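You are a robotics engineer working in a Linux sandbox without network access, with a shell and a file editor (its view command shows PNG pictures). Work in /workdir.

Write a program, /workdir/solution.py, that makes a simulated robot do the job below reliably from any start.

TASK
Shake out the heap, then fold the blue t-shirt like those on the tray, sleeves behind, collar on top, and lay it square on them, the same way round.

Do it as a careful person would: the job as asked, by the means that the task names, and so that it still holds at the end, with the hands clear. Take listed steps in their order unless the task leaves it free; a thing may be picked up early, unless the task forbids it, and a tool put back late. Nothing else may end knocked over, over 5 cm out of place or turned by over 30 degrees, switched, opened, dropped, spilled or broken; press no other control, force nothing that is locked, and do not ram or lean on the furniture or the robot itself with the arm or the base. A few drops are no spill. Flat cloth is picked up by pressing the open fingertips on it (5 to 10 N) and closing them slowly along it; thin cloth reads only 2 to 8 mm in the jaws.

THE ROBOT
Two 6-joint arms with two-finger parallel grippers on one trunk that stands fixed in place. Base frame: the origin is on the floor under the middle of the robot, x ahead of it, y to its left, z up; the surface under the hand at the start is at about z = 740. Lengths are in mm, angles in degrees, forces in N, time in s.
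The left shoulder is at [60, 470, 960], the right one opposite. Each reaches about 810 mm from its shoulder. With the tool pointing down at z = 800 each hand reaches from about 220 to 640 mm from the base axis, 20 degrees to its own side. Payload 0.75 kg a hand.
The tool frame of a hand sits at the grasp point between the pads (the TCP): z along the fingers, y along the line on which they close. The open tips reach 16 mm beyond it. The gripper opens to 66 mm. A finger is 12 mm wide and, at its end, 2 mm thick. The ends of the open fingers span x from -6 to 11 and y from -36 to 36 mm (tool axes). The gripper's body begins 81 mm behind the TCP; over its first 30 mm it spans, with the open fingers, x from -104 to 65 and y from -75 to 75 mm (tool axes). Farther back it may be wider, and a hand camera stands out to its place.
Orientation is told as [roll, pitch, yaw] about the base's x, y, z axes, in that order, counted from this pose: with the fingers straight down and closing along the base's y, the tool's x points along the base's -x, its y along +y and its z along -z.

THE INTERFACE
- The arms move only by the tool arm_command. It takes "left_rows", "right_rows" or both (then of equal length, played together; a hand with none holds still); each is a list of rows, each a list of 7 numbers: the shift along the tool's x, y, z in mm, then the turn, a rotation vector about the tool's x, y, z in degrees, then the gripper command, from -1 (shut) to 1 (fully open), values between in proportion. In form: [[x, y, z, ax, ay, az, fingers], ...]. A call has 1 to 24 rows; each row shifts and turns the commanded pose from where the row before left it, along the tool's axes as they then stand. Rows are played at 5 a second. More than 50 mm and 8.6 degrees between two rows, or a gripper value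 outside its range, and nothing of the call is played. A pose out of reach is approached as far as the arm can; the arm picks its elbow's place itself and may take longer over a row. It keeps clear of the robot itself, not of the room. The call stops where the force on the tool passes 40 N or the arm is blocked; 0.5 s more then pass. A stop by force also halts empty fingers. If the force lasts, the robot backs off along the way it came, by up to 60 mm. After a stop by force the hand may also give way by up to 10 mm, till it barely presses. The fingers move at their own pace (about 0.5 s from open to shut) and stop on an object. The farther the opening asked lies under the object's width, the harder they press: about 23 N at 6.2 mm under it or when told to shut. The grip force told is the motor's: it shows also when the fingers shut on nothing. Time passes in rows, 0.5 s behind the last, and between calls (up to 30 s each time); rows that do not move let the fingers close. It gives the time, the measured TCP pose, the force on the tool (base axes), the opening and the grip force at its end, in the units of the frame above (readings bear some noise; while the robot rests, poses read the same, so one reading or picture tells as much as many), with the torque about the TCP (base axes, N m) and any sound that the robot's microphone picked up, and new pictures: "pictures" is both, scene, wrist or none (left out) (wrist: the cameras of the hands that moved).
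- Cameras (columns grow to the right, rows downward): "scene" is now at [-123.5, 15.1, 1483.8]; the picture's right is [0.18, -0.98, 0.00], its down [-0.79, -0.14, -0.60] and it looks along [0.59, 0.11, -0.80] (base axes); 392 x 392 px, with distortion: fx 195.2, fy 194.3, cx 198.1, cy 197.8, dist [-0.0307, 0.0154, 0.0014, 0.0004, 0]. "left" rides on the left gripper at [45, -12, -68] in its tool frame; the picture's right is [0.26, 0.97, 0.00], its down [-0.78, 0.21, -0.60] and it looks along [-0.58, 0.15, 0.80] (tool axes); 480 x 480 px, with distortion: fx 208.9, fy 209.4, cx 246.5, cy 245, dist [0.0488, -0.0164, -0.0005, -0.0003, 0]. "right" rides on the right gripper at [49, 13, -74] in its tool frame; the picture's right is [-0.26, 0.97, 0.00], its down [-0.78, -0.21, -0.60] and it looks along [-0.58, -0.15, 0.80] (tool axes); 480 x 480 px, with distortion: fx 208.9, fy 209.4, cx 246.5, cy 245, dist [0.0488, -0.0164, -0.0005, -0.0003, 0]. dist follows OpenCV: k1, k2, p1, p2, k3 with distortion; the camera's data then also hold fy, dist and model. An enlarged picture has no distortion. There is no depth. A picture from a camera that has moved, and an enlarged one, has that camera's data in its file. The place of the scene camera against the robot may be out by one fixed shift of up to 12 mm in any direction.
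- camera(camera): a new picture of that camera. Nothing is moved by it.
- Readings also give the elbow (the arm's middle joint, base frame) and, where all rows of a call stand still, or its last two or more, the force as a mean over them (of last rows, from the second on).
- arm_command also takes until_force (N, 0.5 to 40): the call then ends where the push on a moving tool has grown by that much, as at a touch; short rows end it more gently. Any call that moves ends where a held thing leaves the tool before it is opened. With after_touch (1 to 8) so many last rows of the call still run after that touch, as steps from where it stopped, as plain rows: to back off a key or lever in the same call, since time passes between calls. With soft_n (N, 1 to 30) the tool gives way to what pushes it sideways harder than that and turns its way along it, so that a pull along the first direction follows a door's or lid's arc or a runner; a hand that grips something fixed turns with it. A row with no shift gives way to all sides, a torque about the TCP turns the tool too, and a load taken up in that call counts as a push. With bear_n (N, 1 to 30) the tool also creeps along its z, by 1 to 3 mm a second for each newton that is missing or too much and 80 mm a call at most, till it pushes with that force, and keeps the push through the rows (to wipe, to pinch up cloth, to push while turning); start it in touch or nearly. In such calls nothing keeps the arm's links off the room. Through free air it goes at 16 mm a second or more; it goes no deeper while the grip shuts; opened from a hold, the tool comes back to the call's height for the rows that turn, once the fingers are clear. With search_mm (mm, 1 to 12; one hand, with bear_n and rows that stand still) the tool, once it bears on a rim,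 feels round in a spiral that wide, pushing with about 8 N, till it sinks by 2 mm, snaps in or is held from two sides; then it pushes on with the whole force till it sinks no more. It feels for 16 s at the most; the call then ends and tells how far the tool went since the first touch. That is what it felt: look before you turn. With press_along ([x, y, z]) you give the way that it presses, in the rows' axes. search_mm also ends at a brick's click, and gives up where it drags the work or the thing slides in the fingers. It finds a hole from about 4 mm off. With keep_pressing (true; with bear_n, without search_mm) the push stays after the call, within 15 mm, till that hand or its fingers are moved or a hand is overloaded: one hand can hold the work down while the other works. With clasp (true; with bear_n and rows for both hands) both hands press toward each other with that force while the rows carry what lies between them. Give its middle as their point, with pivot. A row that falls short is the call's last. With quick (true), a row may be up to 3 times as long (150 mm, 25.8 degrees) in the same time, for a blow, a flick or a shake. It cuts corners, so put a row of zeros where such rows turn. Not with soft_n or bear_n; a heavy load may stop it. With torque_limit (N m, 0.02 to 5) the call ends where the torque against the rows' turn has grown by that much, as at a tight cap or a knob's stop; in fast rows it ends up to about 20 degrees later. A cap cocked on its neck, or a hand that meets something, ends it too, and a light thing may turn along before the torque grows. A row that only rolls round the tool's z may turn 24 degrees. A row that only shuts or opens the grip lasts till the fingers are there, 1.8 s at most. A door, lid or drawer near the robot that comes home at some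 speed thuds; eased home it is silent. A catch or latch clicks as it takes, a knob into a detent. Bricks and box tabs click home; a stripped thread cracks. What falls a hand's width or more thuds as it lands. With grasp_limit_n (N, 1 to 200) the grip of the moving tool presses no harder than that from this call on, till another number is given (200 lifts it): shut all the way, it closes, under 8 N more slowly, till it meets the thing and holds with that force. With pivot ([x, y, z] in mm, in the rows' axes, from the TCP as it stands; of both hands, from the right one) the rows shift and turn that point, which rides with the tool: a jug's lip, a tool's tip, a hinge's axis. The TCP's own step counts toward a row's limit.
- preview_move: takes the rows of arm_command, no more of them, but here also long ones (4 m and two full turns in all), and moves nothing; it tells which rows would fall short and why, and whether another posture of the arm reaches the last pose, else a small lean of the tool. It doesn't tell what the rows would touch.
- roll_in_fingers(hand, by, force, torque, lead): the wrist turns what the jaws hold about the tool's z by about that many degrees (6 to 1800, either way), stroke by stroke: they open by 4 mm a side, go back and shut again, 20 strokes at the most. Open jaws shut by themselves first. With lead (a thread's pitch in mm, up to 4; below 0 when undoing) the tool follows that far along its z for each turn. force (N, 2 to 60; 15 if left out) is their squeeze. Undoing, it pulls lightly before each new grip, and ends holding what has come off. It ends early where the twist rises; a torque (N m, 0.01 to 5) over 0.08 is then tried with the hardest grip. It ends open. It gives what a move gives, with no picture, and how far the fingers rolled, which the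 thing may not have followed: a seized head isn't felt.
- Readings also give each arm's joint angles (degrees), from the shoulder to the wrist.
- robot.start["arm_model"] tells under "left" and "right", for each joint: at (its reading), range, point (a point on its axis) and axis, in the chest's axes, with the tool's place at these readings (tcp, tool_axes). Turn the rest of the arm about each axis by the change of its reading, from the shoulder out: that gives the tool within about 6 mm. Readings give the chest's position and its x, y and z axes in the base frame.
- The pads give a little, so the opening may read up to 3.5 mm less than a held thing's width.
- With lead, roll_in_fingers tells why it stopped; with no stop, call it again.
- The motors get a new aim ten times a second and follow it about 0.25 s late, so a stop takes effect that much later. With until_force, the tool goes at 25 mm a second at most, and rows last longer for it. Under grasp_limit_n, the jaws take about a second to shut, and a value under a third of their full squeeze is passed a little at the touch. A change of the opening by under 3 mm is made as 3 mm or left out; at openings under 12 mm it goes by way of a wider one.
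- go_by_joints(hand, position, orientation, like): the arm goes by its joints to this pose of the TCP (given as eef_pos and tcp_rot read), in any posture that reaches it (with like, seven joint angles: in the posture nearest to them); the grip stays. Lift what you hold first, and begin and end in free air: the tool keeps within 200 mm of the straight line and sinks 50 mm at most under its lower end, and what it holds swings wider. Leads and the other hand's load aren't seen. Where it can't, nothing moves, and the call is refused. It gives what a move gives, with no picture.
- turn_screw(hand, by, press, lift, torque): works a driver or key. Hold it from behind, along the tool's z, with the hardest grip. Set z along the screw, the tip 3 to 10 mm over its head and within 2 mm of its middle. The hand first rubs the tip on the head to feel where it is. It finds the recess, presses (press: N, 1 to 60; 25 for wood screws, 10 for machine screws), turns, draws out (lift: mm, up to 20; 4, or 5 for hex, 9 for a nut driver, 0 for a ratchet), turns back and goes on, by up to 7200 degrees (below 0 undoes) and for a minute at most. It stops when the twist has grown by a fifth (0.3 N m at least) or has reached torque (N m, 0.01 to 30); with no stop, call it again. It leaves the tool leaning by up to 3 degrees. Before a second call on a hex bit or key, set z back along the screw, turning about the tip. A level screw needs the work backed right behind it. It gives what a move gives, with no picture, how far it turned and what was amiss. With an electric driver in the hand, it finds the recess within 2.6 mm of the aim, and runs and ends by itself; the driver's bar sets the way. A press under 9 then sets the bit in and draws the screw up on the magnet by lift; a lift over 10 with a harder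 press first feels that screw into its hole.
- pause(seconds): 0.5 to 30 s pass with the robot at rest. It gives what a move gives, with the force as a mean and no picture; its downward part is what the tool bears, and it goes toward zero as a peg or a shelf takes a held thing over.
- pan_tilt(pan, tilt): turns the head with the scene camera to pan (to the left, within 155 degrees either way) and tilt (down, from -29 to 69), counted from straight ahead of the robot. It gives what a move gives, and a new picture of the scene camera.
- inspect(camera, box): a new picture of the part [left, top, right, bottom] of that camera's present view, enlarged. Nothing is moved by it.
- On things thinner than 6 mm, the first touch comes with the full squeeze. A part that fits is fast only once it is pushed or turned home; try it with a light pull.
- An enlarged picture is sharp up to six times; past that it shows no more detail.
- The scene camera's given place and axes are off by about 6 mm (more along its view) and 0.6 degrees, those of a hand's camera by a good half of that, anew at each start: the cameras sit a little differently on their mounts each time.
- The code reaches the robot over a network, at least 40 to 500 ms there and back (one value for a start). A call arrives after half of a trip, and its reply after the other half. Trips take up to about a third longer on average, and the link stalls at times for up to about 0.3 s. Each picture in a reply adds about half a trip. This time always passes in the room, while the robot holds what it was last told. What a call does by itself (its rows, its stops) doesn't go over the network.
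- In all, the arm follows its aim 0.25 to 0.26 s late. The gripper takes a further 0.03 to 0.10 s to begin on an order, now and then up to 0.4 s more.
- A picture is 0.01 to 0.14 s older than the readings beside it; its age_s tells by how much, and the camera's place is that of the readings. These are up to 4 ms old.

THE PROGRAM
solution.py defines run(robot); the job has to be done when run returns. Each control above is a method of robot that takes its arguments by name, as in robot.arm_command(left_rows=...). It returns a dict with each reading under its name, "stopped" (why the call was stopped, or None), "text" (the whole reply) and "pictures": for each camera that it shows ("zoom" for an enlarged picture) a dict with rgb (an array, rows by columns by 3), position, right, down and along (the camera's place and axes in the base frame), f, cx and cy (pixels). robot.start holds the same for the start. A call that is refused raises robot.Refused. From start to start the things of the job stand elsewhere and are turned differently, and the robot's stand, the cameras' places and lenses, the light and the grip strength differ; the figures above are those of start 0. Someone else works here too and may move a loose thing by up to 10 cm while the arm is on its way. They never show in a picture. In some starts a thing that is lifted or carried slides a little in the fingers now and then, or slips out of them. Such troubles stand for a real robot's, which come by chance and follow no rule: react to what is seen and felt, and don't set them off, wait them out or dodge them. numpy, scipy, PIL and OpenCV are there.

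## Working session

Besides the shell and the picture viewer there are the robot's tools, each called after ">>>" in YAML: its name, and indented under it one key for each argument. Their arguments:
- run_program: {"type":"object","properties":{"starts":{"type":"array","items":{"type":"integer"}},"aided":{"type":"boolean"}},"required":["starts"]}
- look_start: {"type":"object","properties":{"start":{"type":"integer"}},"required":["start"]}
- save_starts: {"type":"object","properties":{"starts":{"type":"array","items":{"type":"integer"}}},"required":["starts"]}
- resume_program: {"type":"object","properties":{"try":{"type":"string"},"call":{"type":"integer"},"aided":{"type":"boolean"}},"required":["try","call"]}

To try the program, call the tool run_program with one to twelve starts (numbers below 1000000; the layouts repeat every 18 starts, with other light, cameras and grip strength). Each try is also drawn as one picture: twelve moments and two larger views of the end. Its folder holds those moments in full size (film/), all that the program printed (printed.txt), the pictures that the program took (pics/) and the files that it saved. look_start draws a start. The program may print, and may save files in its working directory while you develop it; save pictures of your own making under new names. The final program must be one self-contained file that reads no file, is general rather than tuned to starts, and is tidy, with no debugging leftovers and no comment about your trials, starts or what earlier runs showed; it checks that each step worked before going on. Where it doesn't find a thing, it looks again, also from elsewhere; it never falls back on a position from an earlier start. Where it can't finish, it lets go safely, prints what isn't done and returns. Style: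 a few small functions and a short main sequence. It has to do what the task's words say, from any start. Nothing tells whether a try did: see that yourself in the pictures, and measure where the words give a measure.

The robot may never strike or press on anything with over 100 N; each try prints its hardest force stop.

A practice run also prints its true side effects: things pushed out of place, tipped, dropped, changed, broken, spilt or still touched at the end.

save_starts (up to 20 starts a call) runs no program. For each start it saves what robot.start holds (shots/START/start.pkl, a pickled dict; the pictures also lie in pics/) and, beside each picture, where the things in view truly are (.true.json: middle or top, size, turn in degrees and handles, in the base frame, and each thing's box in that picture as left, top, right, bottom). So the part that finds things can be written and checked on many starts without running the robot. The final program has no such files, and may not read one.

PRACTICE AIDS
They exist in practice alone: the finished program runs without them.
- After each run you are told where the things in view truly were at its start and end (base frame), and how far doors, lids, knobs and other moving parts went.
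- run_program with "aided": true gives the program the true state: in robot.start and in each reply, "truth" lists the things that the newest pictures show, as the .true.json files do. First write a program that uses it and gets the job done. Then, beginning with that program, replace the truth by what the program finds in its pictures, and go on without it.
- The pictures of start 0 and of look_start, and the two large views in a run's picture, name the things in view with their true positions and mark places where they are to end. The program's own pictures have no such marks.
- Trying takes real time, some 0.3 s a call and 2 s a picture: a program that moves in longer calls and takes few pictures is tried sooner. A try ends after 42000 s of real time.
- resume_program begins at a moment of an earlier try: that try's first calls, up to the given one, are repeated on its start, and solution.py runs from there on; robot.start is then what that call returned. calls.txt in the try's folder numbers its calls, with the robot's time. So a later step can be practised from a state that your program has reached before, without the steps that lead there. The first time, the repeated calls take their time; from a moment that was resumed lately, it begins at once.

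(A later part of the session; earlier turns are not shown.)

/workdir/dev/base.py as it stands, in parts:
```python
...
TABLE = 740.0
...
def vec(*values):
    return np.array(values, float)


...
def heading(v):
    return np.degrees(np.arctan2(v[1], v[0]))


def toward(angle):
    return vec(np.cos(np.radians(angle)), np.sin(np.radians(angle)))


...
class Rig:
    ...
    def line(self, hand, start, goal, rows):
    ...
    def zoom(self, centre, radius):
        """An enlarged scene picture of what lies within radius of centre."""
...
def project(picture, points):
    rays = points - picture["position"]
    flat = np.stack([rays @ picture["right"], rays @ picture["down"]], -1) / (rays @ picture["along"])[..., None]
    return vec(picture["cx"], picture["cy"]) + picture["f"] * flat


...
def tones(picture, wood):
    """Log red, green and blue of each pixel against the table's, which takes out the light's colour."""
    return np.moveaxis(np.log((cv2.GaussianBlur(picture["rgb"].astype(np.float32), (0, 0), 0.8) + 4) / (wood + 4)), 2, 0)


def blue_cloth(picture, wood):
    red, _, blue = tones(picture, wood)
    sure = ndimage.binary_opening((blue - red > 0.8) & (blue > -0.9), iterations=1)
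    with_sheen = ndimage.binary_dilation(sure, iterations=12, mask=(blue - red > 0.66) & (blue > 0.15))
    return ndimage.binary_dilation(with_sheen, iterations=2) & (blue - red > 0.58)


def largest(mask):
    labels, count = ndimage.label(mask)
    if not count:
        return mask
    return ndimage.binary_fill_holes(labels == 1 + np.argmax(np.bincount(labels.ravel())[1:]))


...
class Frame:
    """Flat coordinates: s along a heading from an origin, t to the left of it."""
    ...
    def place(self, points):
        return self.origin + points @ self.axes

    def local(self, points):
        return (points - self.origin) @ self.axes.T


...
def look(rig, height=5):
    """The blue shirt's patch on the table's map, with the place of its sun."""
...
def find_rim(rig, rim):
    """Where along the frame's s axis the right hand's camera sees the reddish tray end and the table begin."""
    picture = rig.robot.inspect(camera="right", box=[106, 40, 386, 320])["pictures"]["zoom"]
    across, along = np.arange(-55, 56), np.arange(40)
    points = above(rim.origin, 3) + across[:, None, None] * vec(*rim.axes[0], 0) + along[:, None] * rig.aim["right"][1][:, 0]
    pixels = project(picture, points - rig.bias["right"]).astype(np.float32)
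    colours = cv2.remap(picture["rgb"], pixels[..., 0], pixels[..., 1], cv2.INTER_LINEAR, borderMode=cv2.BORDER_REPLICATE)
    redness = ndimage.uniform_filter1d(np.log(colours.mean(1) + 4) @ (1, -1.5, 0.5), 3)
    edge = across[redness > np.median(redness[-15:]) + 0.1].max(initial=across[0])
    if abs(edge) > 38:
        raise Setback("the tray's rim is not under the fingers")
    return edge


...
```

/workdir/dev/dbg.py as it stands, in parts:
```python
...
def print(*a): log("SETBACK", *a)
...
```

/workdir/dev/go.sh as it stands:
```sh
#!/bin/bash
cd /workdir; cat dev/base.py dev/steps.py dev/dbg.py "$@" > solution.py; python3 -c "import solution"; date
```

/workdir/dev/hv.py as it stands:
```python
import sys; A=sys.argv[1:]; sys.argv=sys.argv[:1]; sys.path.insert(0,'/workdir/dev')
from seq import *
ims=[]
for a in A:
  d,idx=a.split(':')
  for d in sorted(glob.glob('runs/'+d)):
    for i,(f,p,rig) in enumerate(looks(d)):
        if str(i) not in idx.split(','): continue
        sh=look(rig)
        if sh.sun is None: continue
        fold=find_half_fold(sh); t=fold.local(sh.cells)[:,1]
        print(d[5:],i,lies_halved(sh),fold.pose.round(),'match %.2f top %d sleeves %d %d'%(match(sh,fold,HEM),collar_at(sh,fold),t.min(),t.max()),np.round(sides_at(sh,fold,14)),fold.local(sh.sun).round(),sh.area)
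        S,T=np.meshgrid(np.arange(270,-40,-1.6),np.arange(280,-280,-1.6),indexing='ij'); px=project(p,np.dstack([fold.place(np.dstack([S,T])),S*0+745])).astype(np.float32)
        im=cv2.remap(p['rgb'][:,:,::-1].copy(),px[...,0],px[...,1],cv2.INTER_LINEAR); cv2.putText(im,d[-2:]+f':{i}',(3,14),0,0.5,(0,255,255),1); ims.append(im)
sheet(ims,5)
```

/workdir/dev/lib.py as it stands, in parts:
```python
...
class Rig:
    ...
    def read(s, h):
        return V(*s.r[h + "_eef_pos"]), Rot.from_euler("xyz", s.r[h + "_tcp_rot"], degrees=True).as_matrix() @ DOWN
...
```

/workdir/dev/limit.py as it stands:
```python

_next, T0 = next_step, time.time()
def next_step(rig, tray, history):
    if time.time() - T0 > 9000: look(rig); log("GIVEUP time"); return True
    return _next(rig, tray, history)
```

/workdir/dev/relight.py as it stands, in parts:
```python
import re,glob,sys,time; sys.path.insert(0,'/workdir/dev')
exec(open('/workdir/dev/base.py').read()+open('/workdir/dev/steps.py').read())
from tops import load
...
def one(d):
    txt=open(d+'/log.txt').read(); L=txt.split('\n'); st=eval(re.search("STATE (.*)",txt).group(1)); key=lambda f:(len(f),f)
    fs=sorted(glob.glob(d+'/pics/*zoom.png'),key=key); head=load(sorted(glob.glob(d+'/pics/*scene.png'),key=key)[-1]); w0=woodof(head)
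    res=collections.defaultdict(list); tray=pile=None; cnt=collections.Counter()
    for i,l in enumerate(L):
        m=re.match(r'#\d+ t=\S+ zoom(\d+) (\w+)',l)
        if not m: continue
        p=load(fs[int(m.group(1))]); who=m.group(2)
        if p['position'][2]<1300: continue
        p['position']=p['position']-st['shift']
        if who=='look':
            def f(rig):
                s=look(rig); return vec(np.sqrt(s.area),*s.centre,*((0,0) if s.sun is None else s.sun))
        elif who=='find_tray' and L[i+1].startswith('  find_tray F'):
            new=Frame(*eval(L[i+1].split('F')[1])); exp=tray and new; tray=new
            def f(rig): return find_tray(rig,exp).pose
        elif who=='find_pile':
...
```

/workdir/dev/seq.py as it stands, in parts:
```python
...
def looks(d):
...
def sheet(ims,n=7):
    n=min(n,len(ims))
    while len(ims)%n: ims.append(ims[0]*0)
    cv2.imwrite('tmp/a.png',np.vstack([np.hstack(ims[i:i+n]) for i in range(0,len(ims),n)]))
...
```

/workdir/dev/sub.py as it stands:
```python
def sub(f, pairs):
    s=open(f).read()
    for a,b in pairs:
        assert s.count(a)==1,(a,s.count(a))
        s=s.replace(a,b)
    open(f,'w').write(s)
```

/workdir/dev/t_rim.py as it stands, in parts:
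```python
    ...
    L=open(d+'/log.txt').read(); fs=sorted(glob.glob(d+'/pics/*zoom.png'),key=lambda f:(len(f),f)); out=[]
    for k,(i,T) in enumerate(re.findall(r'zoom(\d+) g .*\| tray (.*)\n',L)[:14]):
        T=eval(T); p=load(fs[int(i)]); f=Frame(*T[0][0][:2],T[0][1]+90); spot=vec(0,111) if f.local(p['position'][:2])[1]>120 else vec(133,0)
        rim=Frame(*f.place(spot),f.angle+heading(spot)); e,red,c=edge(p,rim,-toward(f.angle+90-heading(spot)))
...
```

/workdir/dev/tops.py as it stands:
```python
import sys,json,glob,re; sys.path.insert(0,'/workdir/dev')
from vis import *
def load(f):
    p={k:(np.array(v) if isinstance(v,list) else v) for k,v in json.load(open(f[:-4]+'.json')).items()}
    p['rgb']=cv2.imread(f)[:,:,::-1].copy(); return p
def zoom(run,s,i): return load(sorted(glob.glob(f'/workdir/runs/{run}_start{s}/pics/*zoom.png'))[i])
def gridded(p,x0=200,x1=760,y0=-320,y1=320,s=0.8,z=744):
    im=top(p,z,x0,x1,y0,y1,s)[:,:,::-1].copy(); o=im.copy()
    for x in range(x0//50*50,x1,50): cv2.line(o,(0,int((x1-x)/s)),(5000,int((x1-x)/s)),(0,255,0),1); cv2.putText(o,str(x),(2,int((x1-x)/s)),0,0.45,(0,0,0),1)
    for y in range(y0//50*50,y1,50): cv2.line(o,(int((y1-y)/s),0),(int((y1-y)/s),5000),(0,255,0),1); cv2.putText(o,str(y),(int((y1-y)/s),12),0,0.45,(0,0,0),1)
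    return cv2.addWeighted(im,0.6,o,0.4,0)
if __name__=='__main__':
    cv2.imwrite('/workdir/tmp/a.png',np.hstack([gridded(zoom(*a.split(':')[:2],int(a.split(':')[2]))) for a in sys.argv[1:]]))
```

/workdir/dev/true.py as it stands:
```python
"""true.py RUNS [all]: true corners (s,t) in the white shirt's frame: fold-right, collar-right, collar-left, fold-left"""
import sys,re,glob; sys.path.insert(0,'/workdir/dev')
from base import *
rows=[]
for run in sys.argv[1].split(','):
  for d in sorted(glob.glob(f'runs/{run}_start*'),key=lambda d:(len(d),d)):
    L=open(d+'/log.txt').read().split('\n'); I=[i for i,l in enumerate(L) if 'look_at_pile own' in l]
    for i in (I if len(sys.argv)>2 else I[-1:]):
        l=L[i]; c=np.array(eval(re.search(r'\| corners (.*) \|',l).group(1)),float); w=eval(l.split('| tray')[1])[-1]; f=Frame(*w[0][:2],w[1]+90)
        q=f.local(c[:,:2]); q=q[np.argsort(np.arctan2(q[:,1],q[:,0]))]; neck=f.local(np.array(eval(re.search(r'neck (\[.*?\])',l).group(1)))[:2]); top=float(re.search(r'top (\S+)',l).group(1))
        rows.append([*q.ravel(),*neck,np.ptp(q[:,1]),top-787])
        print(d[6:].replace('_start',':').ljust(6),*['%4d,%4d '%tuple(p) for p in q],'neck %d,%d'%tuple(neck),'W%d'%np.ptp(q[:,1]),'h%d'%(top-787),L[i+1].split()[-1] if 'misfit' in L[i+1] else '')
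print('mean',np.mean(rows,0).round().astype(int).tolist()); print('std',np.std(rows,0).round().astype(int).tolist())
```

View /workdir/tmp/a.png

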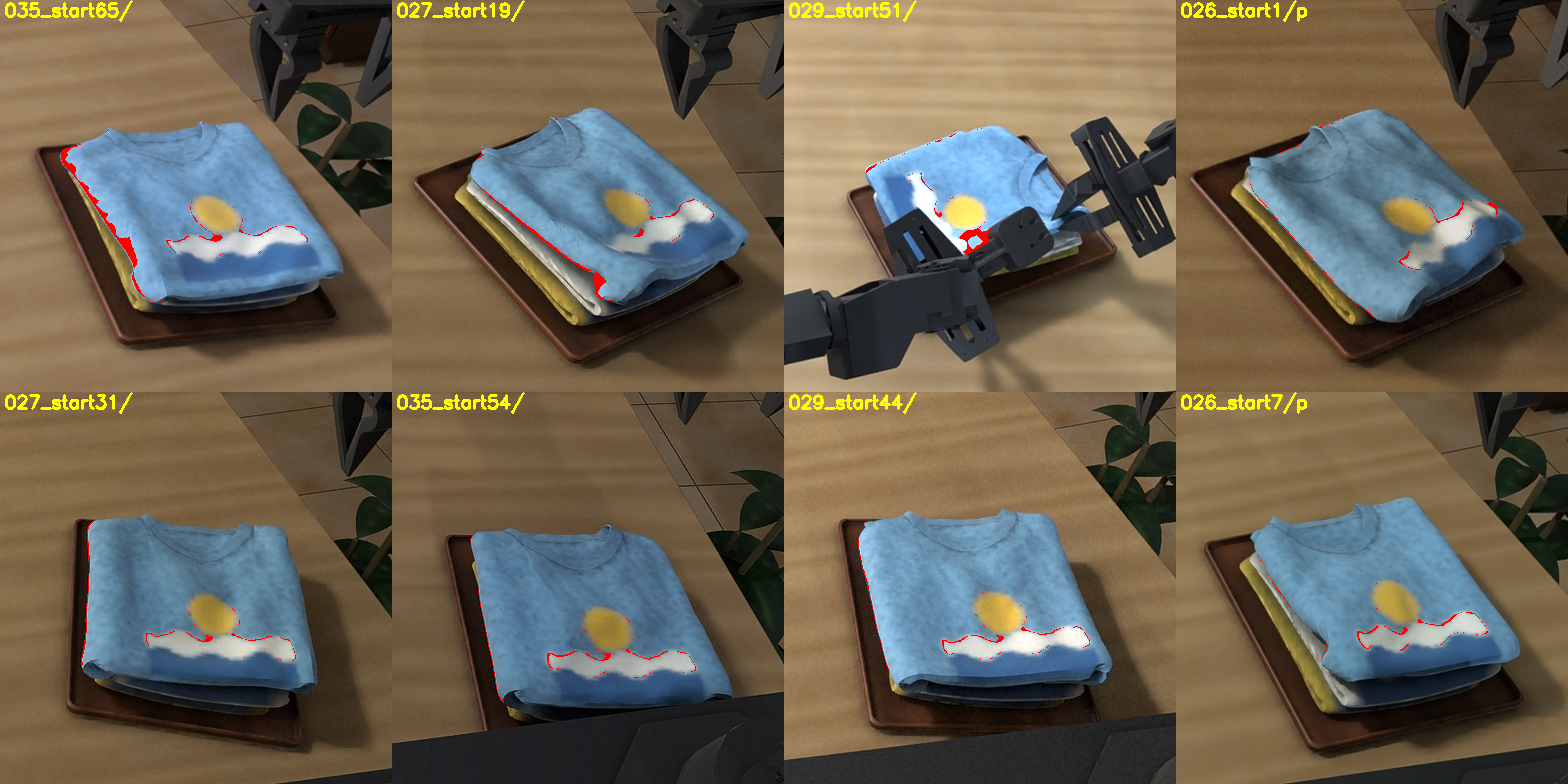

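```bash
cd /workdir && cat > dev/relrim.py <<'EOF'
import sys; sys.path.insert(0,'/workdir/dev')
from relight import *
def strip(picture, rim, ahead):
    across = np.arange(-55, 56)
    points = rim.origin + across[:, None, None] * rim.axes[0] + np.arange(0, 40, 1) [:, None]* ahead
    pixels = project(picture, np.dstack([points, np.full(points.shape[:2], TABLE+3)])).astype(np.float32)
    return cv2.remap(picture["rgb"], pixels, None, cv2.INTER_LINEAR, borderMode=cv2.BORDER_REPLICATE)
across=np.arange(-55,56)
def e_old(c):
    red = ndimage.uniform_filter1d(np.log(c.mean(1) + 4) @ (1, -1.5, 0.5),3)
    return across[red > np.median(red[-15:]) + 0.1].max(initial=-55),red
def e_new(c):
    c=c.mean(1)
    red = ndimage.uniform_filter1d(np.log(c + 4) @ (1, -1.5, 0.5),3)
    return across[(red > np.median(red[-15:]) + 0.1)&(c[:,1]<0.75*np.median(c[-15:,1]))].max(initial=-55),red
S=[]
for d in sorted(glob.glob('runs/035*')+glob.glob('runs/036*')):
    L=open(d+'/log.txt').read(); fs=sorted(glob.glob(d+'/pics/*zoom.png'),key=lambda f:(len(f),f))
    im=load(d+'/pics/000_right.png')['rgb'].reshape(-1,3).astype(float); w=np.median(im[(im[:,0]>=1.15*im[:,2])&(im[:,0]>90)],0)
    for k,(i,Tr) in enumerate(re.findall(r'zoom(\d+) g .*\| tray (.*)\n',L)[:8]):
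        Tr=eval(Tr); p=load(fs[int(i)])
        if p['position'][2]>1300: continue
        f=Frame(*Tr[0][0][:2],Tr[0][1]+90); spot=vec(0,111) if f.local(p['position'][:2])[1]>120 else vec(133,0)
        rim=Frame(*f.place(spot),f.angle+heading(spot)); S.append((d[5:8]+d[-2:]+':'+i,strip(p,rim,-toward(f.angle+90-heading(spot))),w))
rows=[]
print('wood in strip / wood at start',np.percentile([np.median(c[-15:,:,0])/w[0] for n,c,w in S],[0,10,50,90,100]).round(2))
for name,t in (('253',(253,203,147)),('275',(275,225,165)),('dark',(125,105,75))):
  for e in (e_old,):
    v=sorted([(abs(e(np.clip(c*(np.array(t)/w),0,255))[0]-e_old(c)[0]),n,np.clip(c*(np.array(t)/w),0,255)) for n,c,w in S],key=lambda x:-x[0])
    print(name,e.__name__,len(v),' '.join('%d@%s'%x[:2] for x in v[:10]))
    if name=='275':
      for _,n,c in v[:10]:
        red=e(c)[1]; im=np.zeros((130,333,3),np.uint8); im[:30]=cv2.resize(np.uint8(c).transpose(1,0,2)[:,:,::-1].copy(),(333,30)); cv2.line(im,(0,95),(333,95),(90,90,90)); cv2.polylines(im,[np.c_[np.arange(111)*3,95-red*100].astype(np.int32)],False,(0,255,0)); cv2.putText(im,n,(240,50),0,0.45,(0,255,255)); rows.append(im)
cv2.imwrite('tmp/a.png',np.vstack([np.hstack(rows[i:i+5]) for i in range(0,len(rows),5)]))
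EOF
rm -f tmp/a.png; python3 dev/relrim.py
```

```text
wood in strip / wood at start [0.37 0.66 0.84 0.93 1.21]
253 e_old 139 32@03563:39 23@03563:13 1@03555:13 1@03641:7 0@03554:11 0@03554:13 0@03554:27 0@03554:29 0@03554:34 0@03555:11
275 e_old 139 23@03563:13 23@03563:39 23@03641:7 9@03563:29 3@03555:13 2@03555:24 1@03554:13 1@03554:29 1@03556:30 1@03556:32
dark e_old 139 1@03559:40 1@03616:33 0@03554:11 0@03554:13 0@03554:27 0@03554:29 0@03554:34 0@03555:11 0@03555:13 0@03555:24
```

View /workdir/tmp/a.png

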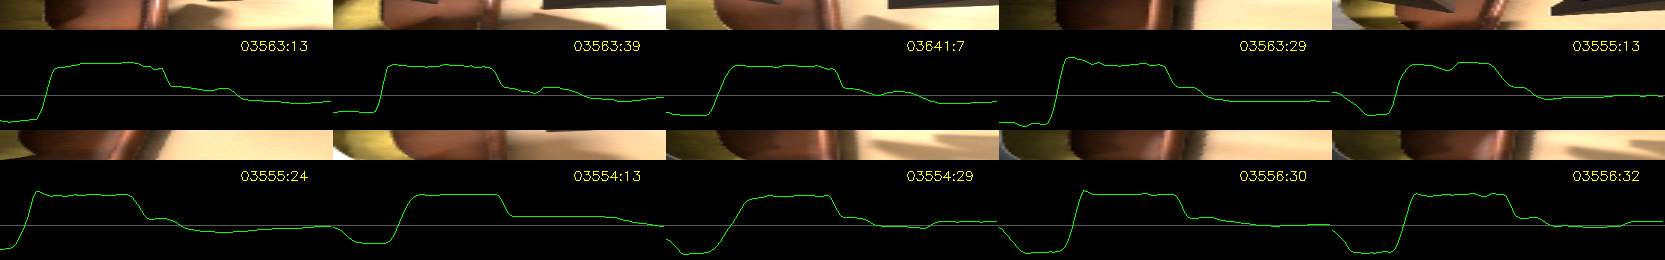

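```bash
cd /workdir && python3 - <<'EOF'
import sys; sys.path.insert(0,'dev')
from sub import sub
sub('dev/relrim.py',[("    return across[(red > np.median(red[-15:]) + 0.1)&(c[:,1]<0.75*np.median(c[-15:,1]))].max(initial=-55),red","    return across[red > max(np.median(red[-15:]) + 0.1, np.percentile(red,85)-0.17)].max(initial=-55),red"),
("for e in (e_old,):","for e in (e_new,):"),("('dark',(125,105,75))","('dark',(125,105,75)),('mid',(180,155,110))")])
sub('dev/base.py',[('''    edge = across[redness > np.median(redness[-15:]) + 0.1].max(initial=across[0])''',
'''    table, tray = np.median(redness[-15:]), np.percentile(redness, 85)
    edge = across[redness > max(table + 0.1, tray - 0.17)].max(initial=across[0])''')])
EOF
python3 dev/relrim.py
cat dev/t_sight.py | head -30; grep -m3 -B2 sight runs/035_start54/log.txt | cut -c1-400
```

```text
wood in strip / wood at start [0.37 0.66 0.84 0.93 1.21]
253 e_new 139 1@03555:13 1@03641:7 0@03554:11 0@03554:13 0@03554:27 0@03554:29 0@03554:34 0@03555:11 0@03555:24 0@03555:26
275 e_new 139 1@03554:29 1@03555:13 1@03555:24 1@03556:32 1@03641:7 1@03641:25 1@03655:34 0@03554:11 0@03554:13 0@03554:27
dark e_new 139 1@03559:40 1@03616:33 0@03554:11 0@03554:13 0@03554:27 0@03554:29 0@03554:34 0@03555:11 0@03555:13 0@03555:24
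mid e_new 139 1@03556:32 1@03559:31 1@03616:13 1@03616:33 0@03554:11 0@03554:13 0@03554:27 0@03554:29 0@03554:34 0@03555:11
import sys; sys.path.insert(0,'/workdir/dev')
from base import *
from tops import load
import re,glob
ims=[]
for run,s in [a.split(':') for a in sys.argv[1].split(',')]:
    d=f'runs/{run}_start{s}'; L=open(d+'/log.txt').read(); st=eval(re.search("STATE (.*)",L).group(1)); fs=sorted(glob.glob(d+'/pics/*zoom.png'),key=lambda f:(len(f),f))
    for i in re.findall(r'zoom(\d+) sight',L)[2:6]:
        p=load(fs[int(i)]); red,green,blue=tones(p,vec(*st['wood']))
        dark=(np.maximum(green, blue) < -0.55) & (red < green + 0.05)
        brown=ndimage.binary_dilation(ndimage.binary_opening((red - green > 0.17) & (green < -0.75) & (green - blue < 0.45),iterations=3),iterations=14)
        im=p['rgb'][:,:,::-1].copy(); im[largest(dark)]=(0,0,255); im[largest(dark&~brown)]=(0,255,0)
        ims.append(cv2.resize(im,(300,300)))
while len(ims)%6: ims.append(ims[0]*0)
cv2.imwrite('tmp/a.png',np.vstack([np.hstack(ims[i:i+6]) for i in range(0,len(ims),6)])); print(p['rgb'].shape)
  .2 t=3.8  l [470.5, 132.1, 941.6] [0.2, 0.2, 11.7] F[-7.6, 5.5, 0.2] J[0, 87, 51] o=0.0 r [464.9, -131.6, 942.5] [-0.1, 0.1, -11.3] F[-9.6, -7.9, -2.3] J[0, 86, 51] o=0.0
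#3 t=3.8 zoom0 sight own [[384, 78, 741], [453, 58, 741], [461, -58, 741], [442, 143, 741]] neck [529.0, -6.0, 748.0] open 0.2 top 857.0 | corners [[392, 142, 747], [457, -74, 752], [523, -41, 776], [436, 170, 744]] | tray [([312.0, -463.0, 746.0], -102.0), ([306.0, -467.0, 776.0], -101.0)]
  sight [-0.5, -14.7, 0.0]
#4 t=3.8 zoom1 sight own [[384, 78, 741], [453, 58, 741], [461, -58, 741], [442, 143, 741]] neck [529.0, -6.0, 748.0] open 0.2 top 857.0 | corners [[392, 142, 747], [457, -74, 752], [523, -41, 776], [436, 170, 744]] | tray [([312.0, -463.0, 746.0], -102.0), ([306.0, -467.0, 776.0], -101.0)]
```

```bash
cd /workdir && cp dev/base.py dev/base_038.py && cp dev/steps.py dev/steps_038.py && dev/go.sh dev/limit.py
```

```text
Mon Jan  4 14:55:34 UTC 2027
```

>>> run_program:
  starts: [283,271,247,288,259,282,206,298,238,218,67,73]
  aided: true

```text
start 283: the program ran to its end; ended at 1392 s after 626 calls; force stops 0; side effects: none; picture: runs/043_start283/film.png
truly, at the start (base frame, mm): blue t-shirt middle [383.0, 5.0, 774.0], its own corners (two of the hem, then the upper outer ends) [[305.0, -15.0, 741.0], [374.0, 7.0, 741.0], [447.0, -84.0, 741.0], [316.0, 71.0, 741.0]], the middle of its top edge [473.0, -3.0, 748.0], 20% lying open
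truly, at the end (base frame, mm): blue t-shirt middle [434.0, -3.0, 745.0], its own corners (two of the hem, then the upper outer ends) [[269.0, 168.0, 760.0], [267.0, -99.0, 755.0], [553.0, -152.0, 758.0], [537.0, 217.0, 747.0]], the middle of its top edge [622.0, -22.0, 742.0], 81% lying open; folded white t-shirt middle [401.0, -447.0, 776.0], turned -107.0 degrees; folded yellow t-shirt middle [410.0, -444.0, 755.0], turned -109.0 degrees; linen tray middle [407.0, -444.0, 746.0], turned -108.0 degrees

start 271: the program ran to its end; ended at 239 s after 134 calls; force stops 0; side effects: none; picture: runs/043_start271/film.png
truly, at the start (base frame, mm): blue t-shirt middle [443.0, -81.0, 774.0], its own corners (two of the hem, then the upper outer ends) [[365.0, -66.0, 741.0], [436.0, -76.0, 741.0], [462.0, -190.0, 741.0], [412.0, 7.0, 741.0]], the middle of its top edge [521.0, -128.0, 748.0], 20% lying open; folded white t-shirt middle [445.0, -539.0, 776.0], turned -74.0 degrees; folded yellow t-shirt middle [454.0, -531.0, 755.0], turned -77.0 degrees; linen tray middle [449.0, -533.0, 746.0], turned -75.0 degrees
truly, at the end (base frame, mm): blue t-shirt middle [428.0, -550.0, 796.0], its own corners (two of the hem, then the upper outer ends) [[490.0, -502.0, 788.0], [507.0, -578.0, 795.0], [463.0, -505.0, 796.0], [438.0, -555.0, 788.0]], the middle of its top edge [541.0, -510.0, 788.0], 31% lying open; folded white t-shirt middle [443.0, -544.0, 776.0], turned -72.0 degrees; folded yellow t-shirt middle [451.0, -537.0, 755.0], turned -75.0 degrees; linen tray middle [446.0, -539.0, 746.0], turned -74.0 degrees

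start 247: the program ran to its end; ended at 288 s after 142 calls; force stops 0; side effects: none; picture: runs/043_start247/film.png
truly, at the start (base frame, mm): blue t-shirt middle [383.0, 5.0, 774.0], its own corners (two of the hem, then the upper outer ends) [[305.0, -15.0, 741.0], [374.0, 7.0, 741.0], [447.0, -84.0, 741.0], [316.0, 71.0, 741.0]], the middle of its top edge [473.0, -3.0, 748.0], 20% lying open
truly, at the end (base frame, mm): blue t-shirt middle [395.0, -440.0, 797.0], its own corners (two of the hem, then the upper outer ends) [[449.0, -479.0, 788.0], [466.0, -504.0, 788.0], [433.0, -412.0, 796.0], [387.0, -468.0, 788.0]], the middle of its top edge [510.0, -472.0, 789.0], 30% lying open; folded white t-shirt middle [408.0, -442.0, 776.0], turned -108.0 degrees; folded yellow t-shirt middle [417.0, -438.0, 755.0], turned -111.0 degrees; linen tray middle [414.0, -439.0, 746.0], turned -109.0 degrees

start 288: the program ran to its end; ended at 246 s after 136 calls; force stops 0; side effects: none; picture: runs/043_start288/film.png
truly, at the start (base frame, mm): blue t-shirt middle [459.0, 52.0, 774.0], its own corners (two of the hem, then the upper outer ends) [[384.0, 78.0, 741.0], [453.0, 58.0, 741.0], [461.0, -58.0, 741.0], [441.0, 144.0, 741.0]], the middle of its top edge [529.0, -6.0, 748.0], 20% lying open; folded white t-shirt middle [307.0, -466.0, 776.0], turned -101.0 degrees; folded yellow t-shirt middle [316.0, -470.0, 755.0], turned -103.0 degrees; linen tray middle [313.0, -463.0, 746.0], turned -102.0 degrees
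truly, at the end (base frame, mm): blue t-shirt middle [319.0, -458.0, 796.0], its own corners (two of the hem, then the upper outer ends) [[396.0, -472.0, 788.0], [388.0, -520.0, 795.0], [336.0, -437.0, 799.0], [314.0, -474.0, 791.0]], the middle of its top edge [434.0, -482.0, 790.0], 30% lying open; folded white t-shirt middle [335.0, -464.0, 776.0], turned -103.0 degrees; folded yellow t-shirt middle [345.0, -468.0, 755.0], turned -105.0 degrees; linen tray middle [341.0, -460.0, 746.0], turned -104.0 degrees

start 259: the program ran to its end; ended at 235 s after 130 calls; force stops 0; side effects: none; picture: runs/043_start259/film.png
truly, at the start (base frame, mm): blue t-shirt middle [368.0, 77.0, 774.0], its own corners (two of the hem, then the upper outer ends) [[288.0, 75.0, 741.0], [360.0, 81.0, 741.0], [409.0, -25.0, 741.0], [318.0, 157.0, 741.0]], the middle of its top edge [454.0, 48.0, 748.0], 20% lying open; folded white t-shirt middle [385.0, -469.0, 776.0], turned -82.0 degrees; folded yellow t-shirt middle [395.0, -464.0, 755.0], turned -85.0 degrees; linen tray middle [390.0, -464.0, 746.0], turned -83.0 degrees
truly, at the end (base frame, mm): blue t-shirt middle [366.0, -477.0, 798.0], its own corners (two of the hem, then the upper outer ends) [[437.0, -454.0, 788.0], [431.0, -514.0, 792.0], [395.0, -437.0, 805.0], [372.0, -481.0, 793.0]], the middle of its top edge [481.0, -447.0, 788.0], 30% lying open; folded white t-shirt middle [384.0, -474.0, 776.0], turned -81.0 degrees; folded yellow t-shirt middle [394.0, -468.0, 755.0], turned -84.0 degrees; linen tray middle [390.0, -469.0, 746.0], turned -82.0 degrees

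start 282: the program ran to its end; ended at 305 s after 169 calls; force stops 0; side effects: none; picture: runs/043_start282/film.png
truly, at the start (base frame, mm): blue t-shirt middle [325.0, -31.0, 774.0], its own corners (two of the hem, then the upper outer ends) [[245.0, -35.0, 741.0], [317.0, -27.0, 741.0], [369.0, -132.0, 741.0], [274.0, 47.0, 741.0]], the middle of its top edge [412.0, -58.0, 748.0], 20% lying open
truly, at the end (base frame, mm): blue t-shirt middle [446.0, -528.0, 796.0], its own corners (two of the hem, then the upper outer ends) [[526.0, -514.0, 788.0], [528.0, -569.0, 794.0], [477.0, -491.0, 795.0], [447.0, -541.0, 788.0]], the middle of its top edge [561.0, -507.0, 788.0], 31% lying open; folded white t-shirt middle [467.0, -520.0, 776.0], turned -83.0 degrees; folded yellow t-shirt middle [477.0, -514.0, 755.0], turned -86.0 degrees; linen tray middle [470.0, -516.0, 746.0], turned -84.0 degrees

start 206: the program ran to its end; ended at 246 s after 136 calls; force stops 0; side effects: none; picture: runs/043_start206/film.png
truly, at the start (base frame, mm): blue t-shirt middle [412.0, 107.0, 774.0], its own corners (two of the hem, then the upper outer ends) [[345.0, 62.0, 741.0], [403.0, 106.0, 741.0], [501.0, 43.0, 741.0], [327.0, 148.0, 741.0]], the middle of its top edge [500.0, 128.0, 748.0], 20% lying open
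truly, at the end (base frame, mm): blue t-shirt middle [340.0, -426.0, 796.0], its own corners (two of the hem, then the upper outer ends) [[425.0, -408.0, 788.0], [455.0, -456.0, 790.0], [357.0, -386.0, 796.0], [350.0, -451.0, 791.0]], the middle of its top edge [451.0, -423.0, 792.0], 29% lying open; folded white t-shirt middle [357.0, -425.0, 776.0], turned -86.0 degrees; folded yellow t-shirt middle [366.0, -423.0, 755.0], turned -89.0 degrees; linen tray middle [360.0, -420.0, 746.0], turned -87.0 degrees

start 298: the program ran to its end; ended at 262 s after 159 calls; force stops 0; side effects: none; picture: runs/043_start298/film.png
truly, at the start (base frame, mm): blue t-shirt middle [455.0, 83.0, 774.0], its own corners (two of the hem, then the upper outer ends) [[379.0, 59.0, 741.0], [447.0, 85.0, 741.0], [523.0, -4.0, 741.0], [386.0, 146.0, 741.0]], the middle of its top edge [546.0, 78.0, 748.0], 20% lying open
truly, at the end (base frame, mm): blue t-shirt middle [447.0, -443.0, 796.0], its own corners (two of the hem, then the upper outer ends) [[546.0, -426.0, 788.0], [507.0, -477.0, 793.0], [487.0, -419.0, 795.0], [430.0, -466.0, 793.0]], the middle of its top edge [562.0, -440.0, 788.0], 30% lying open; folded white t-shirt middle [465.0, -444.0, 776.0], turned -96.0 degrees; folded yellow t-shirt middle [475.0, -446.0, 755.0], turned -98.0 degrees; linen tray middle [470.0, -440.0, 746.0], turned -96.0 degrees

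start 238: the program ran to its end; ended at 322 s after 160 calls; force stops 0; side effects: none; picture: runs/043_start238/film.png
truly, at the start (base frame, mm): blue t-shirt middle [392.0, 70.0, 774.0], its own corners (two of the hem, then the upper outer ends) [[314.0, 86.0, 741.0], [385.0, 75.0, 741.0], [409.0, -39.0, 741.0], [363.0, 159.0, 741.0]], the middle of its top edge [469.0, 21.0, 748.0], 20% lying open; folded white t-shirt middle [459.0, -394.0, 776.0], turned -86.0 degrees; folded yellow t-shirt middle [469.0, -392.0, 755.0], turned -88.0 degrees; linen tray middle [464.0, -389.0, 746.0], turned -87.0 degrees
truly, at the end (base frame, mm): blue t-shirt middle [432.0, -382.0, 796.0], its own corners (two of the hem, then the upper outer ends) [[510.0, -364.0, 788.0], [510.0, -416.0, 790.0], [457.0, -343.0, 796.0], [452.0, -409.0, 787.0]], the middle of its top edge [551.0, -373.0, 788.0], 30% lying open; folded white t-shirt middle [444.0, -386.0, 776.0], turned -85.0 degrees; folded yellow t-shirt middle [454.0, -383.0, 755.0], turned -87.0 degrees; linen tray middle [448.0, -381.0, 746.0], turned -86.0 degrees

start 218: the program ran to its end; ended at 241 s after 139 calls; force stops 0; side effects: none; picture: runs/043_start218/film.png
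truly, at the start (base frame, mm): blue t-shirt middle [443.0, -104.0, 774.0], its own corners (two of the hem, then the upper outer ends) [[363.0, -98.0, 741.0], [435.0, -100.0, 741.0], [472.0, -210.0, 741.0], [402.0, -20.0, 741.0]], the middle of its top edge [525.0, -143.0, 748.0], 20% lying open
truly, at the end (base frame, mm): blue t-shirt middle [333.0, -542.0, 796.0], its own corners (two of the hem, then the upper outer ends) [[413.0, -502.0, 788.0], [432.0, -576.0, 793.0], [357.0, -502.0, 797.0], [349.0, -562.0, 788.0]], the middle of its top edge [448.0, -524.0, 790.0], 31% lying open; folded white t-shirt middle [346.0, -546.0, 776.0], turned -80.0 degrees; folded yellow t-shirt middle [357.0, -535.0, 755.0], turned -83.0 degrees; linen tray middle [351.0, -541.0, 746.0], turned -82.0 degrees

start 67: the program ran to its end; ended at 246 s after 142 calls; force stops 0; side effects: none; picture: runs/043_start67/film.png
truly, at the start (base frame, mm): blue t-shirt middle [383.0, 5.0, 774.0], its own corners (two of the hem, then the upper outer ends) [[305.0, -15.0, 741.0], [374.0, 7.0, 741.0], [447.0, -84.0, 741.0], [316.0, 71.0, 741.0]], the middle of its top edge [473.0, -3.0, 748.0], 20% lying open; folded white t-shirt middle [401.0, -447.0, 776.0], turned -107.0 degrees; folded yellow t-shirt middle [410.0, -444.0, 755.0], turned -109.0 degrees; linen tray middle [407.0, -444.0, 746.0], turned -108.0 degrees
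truly, at the end (base frame, mm): blue t-shirt middle [401.0, -443.0, 796.0], its own corners (two of the hem, then the upper outer ends) [[489.0, -464.0, 788.0], [469.0, -489.0, 790.0], [419.0, -427.0, 795.0], [402.0, -474.0, 790.0]], the middle of its top edge [512.0, -473.0, 789.0], 30% lying open; folded white t-shirt middle [409.0, -446.0, 776.0], turned -107.0 degrees; folded yellow t-shirt middle [418.0, -443.0, 755.0], turned -110.0 degrees; linen tray middle [414.0, -443.0, 746.0], turned -109.0 degrees

start 73: the program ran to its end; ended at 280 s after 137 calls; force stops 0; side effects: none; picture: runs/043_start73/film.png
truly, at the start (base frame, mm): blue t-shirt middle [443.0, -81.0, 774.0], its own corners (two of the hem, then the upper outer ends) [[365.0, -66.0, 741.0], [436.0, -76.0, 741.0], [462.0, -190.0, 741.0], [412.0, 7.0, 741.0]], the middle of its top edge [521.0, -128.0, 748.0], 20% lying open
truly, at the end (base frame, mm): blue t-shirt middle [429.0, -551.0, 797.0], its own corners (two of the hem, then the upper outer ends) [[490.0, -521.0, 788.0], [513.0, -572.0, 794.0], [448.0, -512.0, 800.0], [418.0, -552.0, 793.0]], the middle of its top edge [536.0, -506.0, 788.0], 31% lying open; folded white t-shirt middle [443.0, -545.0, 776.0], turned -73.0 degrees; folded yellow t-shirt middle [452.0, -538.0, 755.0], turned -75.0 degrees; linen tray middle [447.0, -539.0, 746.0], turned -74.0 degrees
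```

```bash
cd /workdir && cat dev/st.sh && dev/st.sh 038 | cut -c1-330; python3 dev/true.py 038
```

```text
#!/bin/bash
python3 - $1 <<'PY'
import sys,re,glob,itertools
for d in sorted(glob.glob(f'/workdir/runs/{sys.argv[1]}_start*'),key=lambda d:int(re.findall(r'start(\d+)',d)[0])):
    ev=[]
    for l in open(d+'/log.txt'):
        w=l.split()
        if l.startswith('STEP') and w[1]!='lay_on_pile': ev.append((re.sub('lay_by_|fold_in_|fold_onto_|_by_side|lay_','',w[1]),w[3]))
        elif l.startswith(('SETBACK','GIVEUP','  misfit')): ev.append(('['+re.sub(r'SETBACK|Trying again:|misfit|a move was cut short|; the commanded.*|stopped in|the |[\[\]]','',l).strip()[:44]+']',''))
    out=[]
    for k,g in itertools.groupby(ev,key=lambda e:e[0]):
        g=list(g); out.append(k+('@'+g[0][1] if g[0][1] else '')+(f'x{len(g)}' if len(g)>1 else ''))
    print(d.split('start')[1]+':',' '.join(out)[:420])
PY
mean -9223372036854775808
std -9223372036854775808
numpy/_core/fromnumeric.py:3860: RuntimeWarning: Mean of empty slice.
  return _methods._mean(a, axis=axis, dtype=dtype,
numpy/_core/_methods.py:144: RuntimeWarning: invalid value encountered in scalar divide
  ret = ret.dtype.type(ret / rcount)
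/workdir/dev/true.py:13: RuntimeWarning: invalid value encountered in cast
  print('mean',np.mean(rows,0).round().astype(int).tolist()); print('std',np.std(rows,0).round().astype(int).tolist())
numpy/_core/_methods.py:222: RuntimeWarning: Degrees of freedom <= 0 for slice
  ret = _var(a, axis=axis, dtype=dtype, out=out, ddof=ddof,
numpy/_core/_methods.py:180: RuntimeWarning: invalid value encountered in divide
  arrmean = um.true_divide(arrmean, div, out=arrmean,
numpy/_core/_methods.py:214: RuntimeWarning: invalid value encountered in scalar divide
  ret = ret.dtype.type(ret / rcount)
```

```bash
cd /workdir; dev/st.sh 043 | cut -c1-420; python3 dev/true.py 043; rm -f tmp/a.png; python3 dev/seq.py 043_start283 :28
```

```text
67: corners@7 hem@28 half@41 pile@54 lift@76 [-6,0,8,11,14,9,8] [-7,6,-11,-4,1,2,3] [-5,2,-6,-1,1,2,3] pat_flat@110 [-3,1,-7,-1,1,2,3]
73: corners@7 hem@27 half@40 pile@53 lift@76 [-4,4,-17,-6,2,3,2] [7,2,0,2,5,4,3] pat_flat@103 [8,4,0,2,2,3,2]
206: corners@7 hem@28 half@41 pile@54 lift@77 [6,8,8,11,12,11,10] [-2,2,2,3,5,4,3] pat_flat@102 [1,-4,2,5,4,4,1]
218: corners@7 hem@27 half@40 pile@53 lift@76 [15,-5,-2,3,3,1,0] [0,2,5,6,6,5,4] pat_flat@105 [3,0,5,7,7,6,4]
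238: corners@7 hem@29 half@42 pile@55 lift@94 [15,-6,-8,-5,-3,-3,0] [13,-1,1,3,4,4,4] [1,2,-6,-1,4,5,6] pat_flat@128 [3,4,0,3,4,4,4]
247: corners@7 hem@28 half@41 pile@54 lift@76 [-10,2,-19,-3,10,15,15] [-2,3,4,12,13,10,7] [-8,1,-1,4,4,5,3] pat_flat@110 [-6,2,-3,1,1,1,1]
259: corners@7 hem@31 half@44 pile@57 lift@80 [5,-8,-7,-1,1,-1,0] pat_flat@96 [6,-2,-10,-4,-1,2,4]
271: corners@7 hem@26 half@39 pile@52 lift@75 [4,-4,-17,-16,-14,-12,-9] [9,-2,-10,-8,-5,-1,1] pat_flat@100 [12,-1,-9,-5,-2,0,3]
282: corners@7 hem@29 half@42 pile@55 lift@96 [-6,-10,-2,2,4,4,2] [9,-9,-2,1,2,2,-3] pat_flat@122 [18,-7,0,3,1,-1,-3]
283: corners@7 hem@28 half@41 corners@55 hem@70 half@83 corners@97x4 hem@160 half@173 corners@187x2 turn_over@217 hem@231 turn_over@245 hem@258 corners@272 hem@287 turn_over@301 hem@314 turn_over@328 hem@341 corners@355 [( row 1 (left hand): held thing left tool] corners@376 hem@393 half@406 corners@420x8 [( row 1 (left hand): held thing left tool] corners@549x2 hem@585 turn_over@598 hem@611 [GIVEUP time] [t-shirt do
288: corners@7 hem@26 half@39 pile@52 lift@75 [10,-16,-3,4,6,7,7] [10,-6,-2,5,6,5,4] pat_flat@104 [13,-2,-1,4,6,6,5]
298: corners@7 hem@29 half@42 pile@55 lift@96 [1,-3,5,1,1,0,-1] pat_flat@112 [8,-3,-3,1,2,2,1]
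43:67  -104, -95    94, -95    92,  94  -105,  85  neck 106,4 W189 h28 
43:73  -104,-105    98, -88    93,  85  -122,  85  neck 100,10 W190 h31 
43:206 -109, -93   104, -86    85,  91  -113,  85  neck 93,-4 W184 h35 
43:218 -108, -94    92, -95    87,  99  -113,  99  neck 104,3 W194 h26 
43:238 -111, -93    96, -95    94,  98  -115,  88  neck 107,3 W193 h29 
43:247 -108, -93    92, -96    96,  91   -98,  89  neck 106,2 W187 h35 
43:259 -116, -90    94, -88    90,  89  -115,  82  neck 100,11 W179 h37 
43:271 -106, -95   100, -96    78, 103  -123,  84  neck 103,2 W200 h32 
43:282 -111,-100    92, -96    78,  87  -116,  90  neck 94,1 W191 h30 
43:283   78, 291   -66, 686  -304, 552  -225, 258  neck 87,471 W428 h-18 
43:288 -104,-103    83, -91    78,  96  -118,  86  neck 100,4 W199 h29 
43:298 -114, -90    88, -96    87,  94  -114,  92  neck 96,14 W190 h30 
mean [-93, -64, 81, -28, 55, 132, -124, 102, 100, 44, 211, 27]
std [52, 107, 45, 216, 109, 127, 31, 47, 6, 129, 66, 14]
```

View /workdir/tmp/a.png

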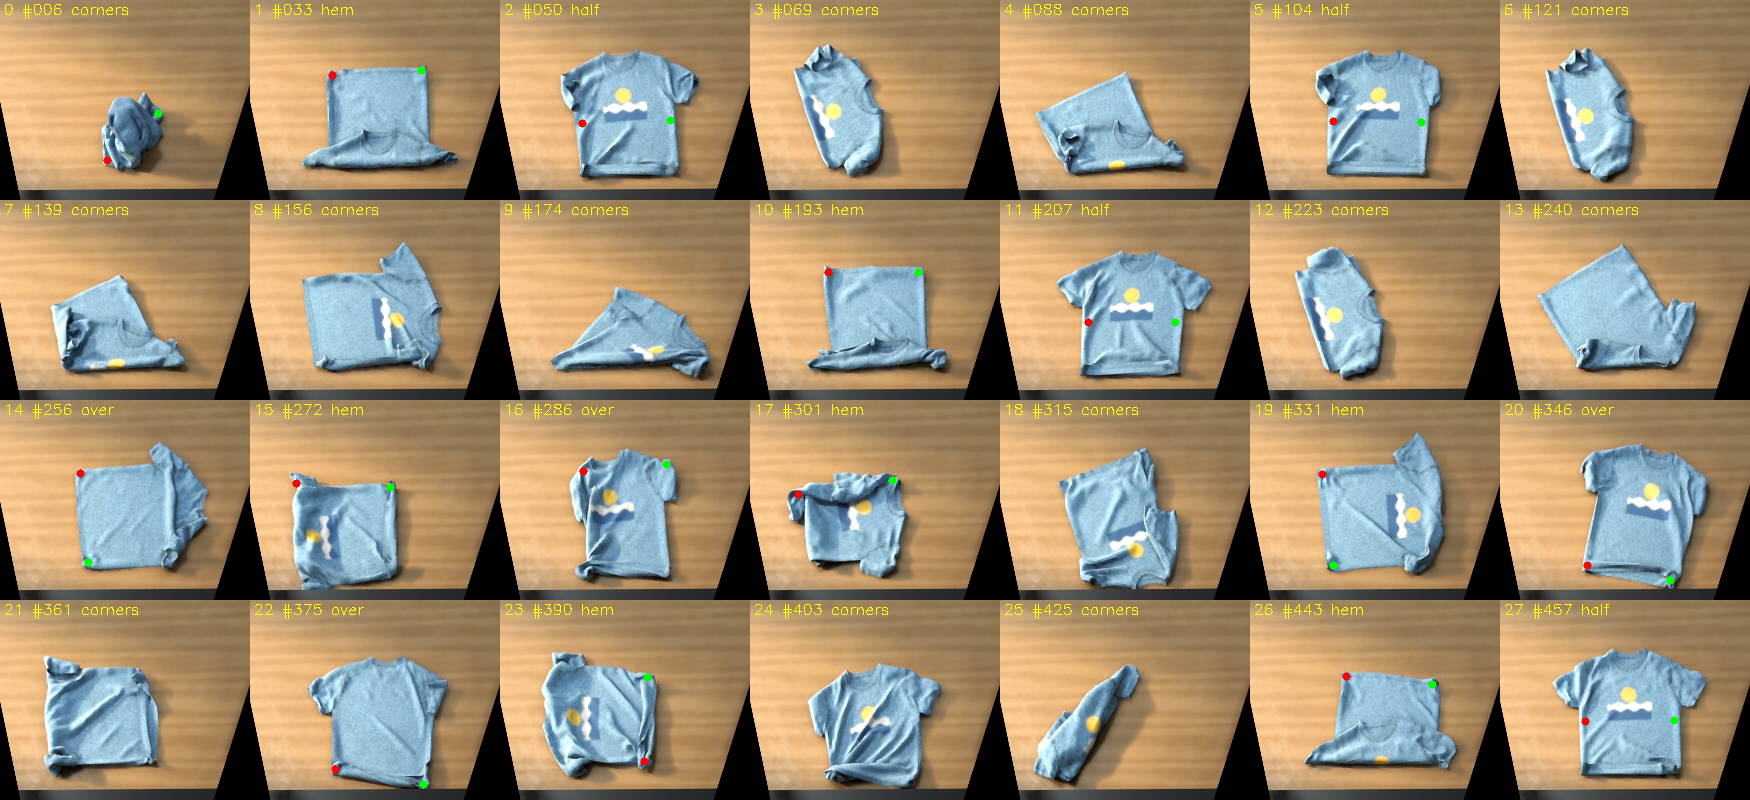

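```bash
cd /workdir && rm -f tmp/a.png; python3 dev/hv.py 043_start283:3,6,12,28 043_start67:3; grep -E "STATE|sight \[|  hem |  fold " runs/043_start283/log.txt | head -12 | cut -c1-250; grep -E "zoom[0-9]+ look" runs/043_start283/log.txt | sed -n '3,4p;6,7p' | cut -c1-150;  for s in 67 247 73; do grep -E "STATE" runs/043_start$s/log.txt | cut -c50-200; grep -E "  hem |  fold " runs/043_start$s/log.txt | sed -n '3,5p'; grep -E "zoom[0-9]+ look" runs/043_start$s/log.txt | sed -n '3,4p' | cut -c1-150; done
```

```text
043_start67 3 True [431. 218. -74.] match 0.97 top 224 sleeves -202 228 [-162.  158.] [77.  3.] 76188.0
  sight [0.2, 0.9, 0.0]
  sight [-1.0, 2.3, 0.0]
STATE {'home': [413.44113365429075, -457.59099345976324, -18.187706235183953], 'shift': [-0.4138067640794721, 1.5665725529027057, 0.0], 'bias': {'left': [0.5819803678346981, -0.7109121365734907, 0.0], 'right': [-0.5819803678346982, 0.7109121365734907
  hem F[429, 81, -110] [0.43, 0.0] 180 patch 33516.0 sun None
  hem F[602, 14, -178] [0.93, 0.97] 317 patch 108720.0 sun None
  fold F[469, 198, -76] 0.64 424 [-225.  114.] [178.   3.] 132536.0
  hem F[260, 9, 1] [0.92, 0.77] 402 patch 132536.0 sun [515.  26.]
  hem F[442, 231, -71] [0.95, 0.21] 232 patch 78160.0 sun None
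  hem F[525, 161, -155] [0.97, 0.76] 299 patch 87360.0 sun None
  fold F[515, 171, -90] 0.5 363 [-251.  105.] [161.   3.] 129428.0
  hem F[262, 13, -1] [0.98, 0.83] 399 patch 129428.0 sun [518.  10.]
  hem F[445, 234, -73] [0.95, 0.24] 231 patch 77976.0 sun None
#40 t=67.0 zoom6 look own [[286, 151, 768], [278, -128, 764], [558, -196, 747], [537, 179, 752]] neck [643.0, 35.0, 742.0] open 0.85 top 775.0 | corne
#54 t=97.7 zoom8 look own [[630, 77, 742], [347, 25, 742], [303, 63, 751], [617, 166, 753]] neck [509.0, 26.0, 742.0] open 0.51 top 775.0 | corners [[
#82 t=154.8 zoom12 look own [[299, 169, 759], [288, -133, 757], [549, -141, 744], [561, 171, 755]] neck [641.0, 0.0, 742.0] open 0.83 top 777.0 | corn
#96 t=184.7 zoom14 look own [[633, 89, 742], [356, 39, 742], [295, 69, 744], [614, 146, 757]] neck [479.0, 19.0, 742.0] open 0.51 top 777.0 | corners 
9, -18.28170716446784], 'shift': [-10.696854041571239, -3.0000769358144943, 0.0], 'bias': {'left': [0.6528992540407206, -4.302074292610744, 0.0], 'righ
  fold F[464, 215, -73] 0.4 449 [-207.  119.] [203.   3.] 134608.0
  hem F[267, 22, -1] [0.93, 0.75] 402 patch 134608.0 sun [526.  22.]
  fold F[441, 221, -74] 0.96 225 [-162.  158.] [77.  3.] 76060.0
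#40 t=67.1 zoom6 look own [[290, 165, 763], [283, -122, 763], [557, -212, 748], [540, 238, 746]] neck [654.0, 21.0, 742.0] open 0.9 top 770.0 | corner
#54 t=99.4 zoom8 look own [[632, 68, 742], [340, 10, 741], [312, 77, 747], [654, 189, 748]] neck [490.0, 14.0, 743.0] open 0.52 top 766.0 | corners [[
396, -18.57022104201999], 'shift': [1.392253763802714, -8.818941721881831, 0.0], 'bias': {'left': [0.18862887353981983, -3.3558114068225393, 0.0], 'rig
  fold F[482, 199, -78] 0.44 445 [-219.  104.] [196.   3.] 133264.0
  hem F[267, 16, -3] [0.97, 0.82] 402 patch 133264.0 sun [527.   8.]
  fold F[437, 225, -74] 0.94 231 [-162.  162.] [84.  2.] 78096.0
#40 t=87.0 zoom6 look own [[295, 159, 767], [283, -128, 757], [558, -229, 749], [549, 206, 749]] neck [650.0, -1.0, 742.0] open 0.88 top 771.0 | corne
#54 t=119.8 zoom8 look own [[632, 82, 742], [345, 23, 742], [306, 79, 741], [650, 179, 748]] neck [487.0, 17.0, 742.0] open 0.52 top 769.0 | corners [
40421, 15.66695353845407], 'shift': [11.137883802306291, 10.775871676839408, 0.0], 'bias': {'left': [-0.16944248958581376, 1.9015857181545837, 0.0], 'r
  fold F[439, 204, -70] 0.51 457 [-204.  130.] [208.   3.] 139852.0
  hem F[253, 6, 1] [0.97, 0.91] 405 patch 139852.0 sun [513.  10.]
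  fold F[427, 236, -73] 0.97 231 [-168.  172.] [84. -3.] 79304.0
#39 t=74.8 zoom6 look own [[290, 157, 762], [277, -128, 755], [547, -231, 749], [536, 225, 745]] neck [641.0, 6.0, 742.0] open 0.88 top 768.0 | corner
#53 t=107.8 zoom8 look own [[624, 83, 744], [340, 37, 747], [312, 88, 741], [659, 183, 749]] neck [480.0, 28.0, 744.0] open 0.51 top 773.0 | corners [
```

View /workdir/tmp/a.png

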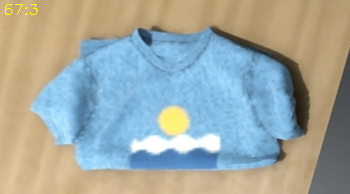

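```bash
cd /workdir && cat > dev/sunv.py <<'EOF'
import sys; A=sys.argv[1:]; sys.argv=sys.argv[:1]; sys.path.insert(0,'/workdir/dev')
from seq import *
ims=[]
for i,(f,p,rig) in enumerate(looks('runs/043_start283')):
    if i not in (2,3,6): continue
    sh=look(rig); print(i,f[-14:],rig.wood,sh.sun)
    r,g,b=tones(p,rig.wood)
    m=largest(blue_cloth(p,rig.wood))
    v=np.where(ndimage.binary_erosion(m,iterations=8),g-b,-9); j=np.unravel_index(v.argmax(),v.shape); print('  sun',p['rgb'][j],r[j],g[j],b[j],(g-b)[j])
    ims.append(np.vstack([p['rgb'][:,:,::-1],cv2.applyColorMap(np.uint8(np.clip((g-b+0.6)/1.2,0,1)*255),cv2.COLORMAP_JET)]))
sheet(ims,6)
EOF
rm -f tmp/a.png; python3 dev/sunv.py
```

```text
2 s/050_zoom.png [250. 203. 141.] [514.72340426  27.44680851]
  sun [255 249 125] 0.01824214447592867 0.19810797880973643 -0.11761709693979061 0.315725075749527
3 s/069_zoom.png [250. 203. 141.] None
  sun [255 255 138] 0.01848255078497999 0.22302654567704672 -0.016319384094611228 0.23934592977165794
6 s/121_zoom.png [250. 203. 141.] None
  sun [254 254 137] 0.014607547546330677 0.220765958245516 -0.025986126072852337 0.24675208431836834
```

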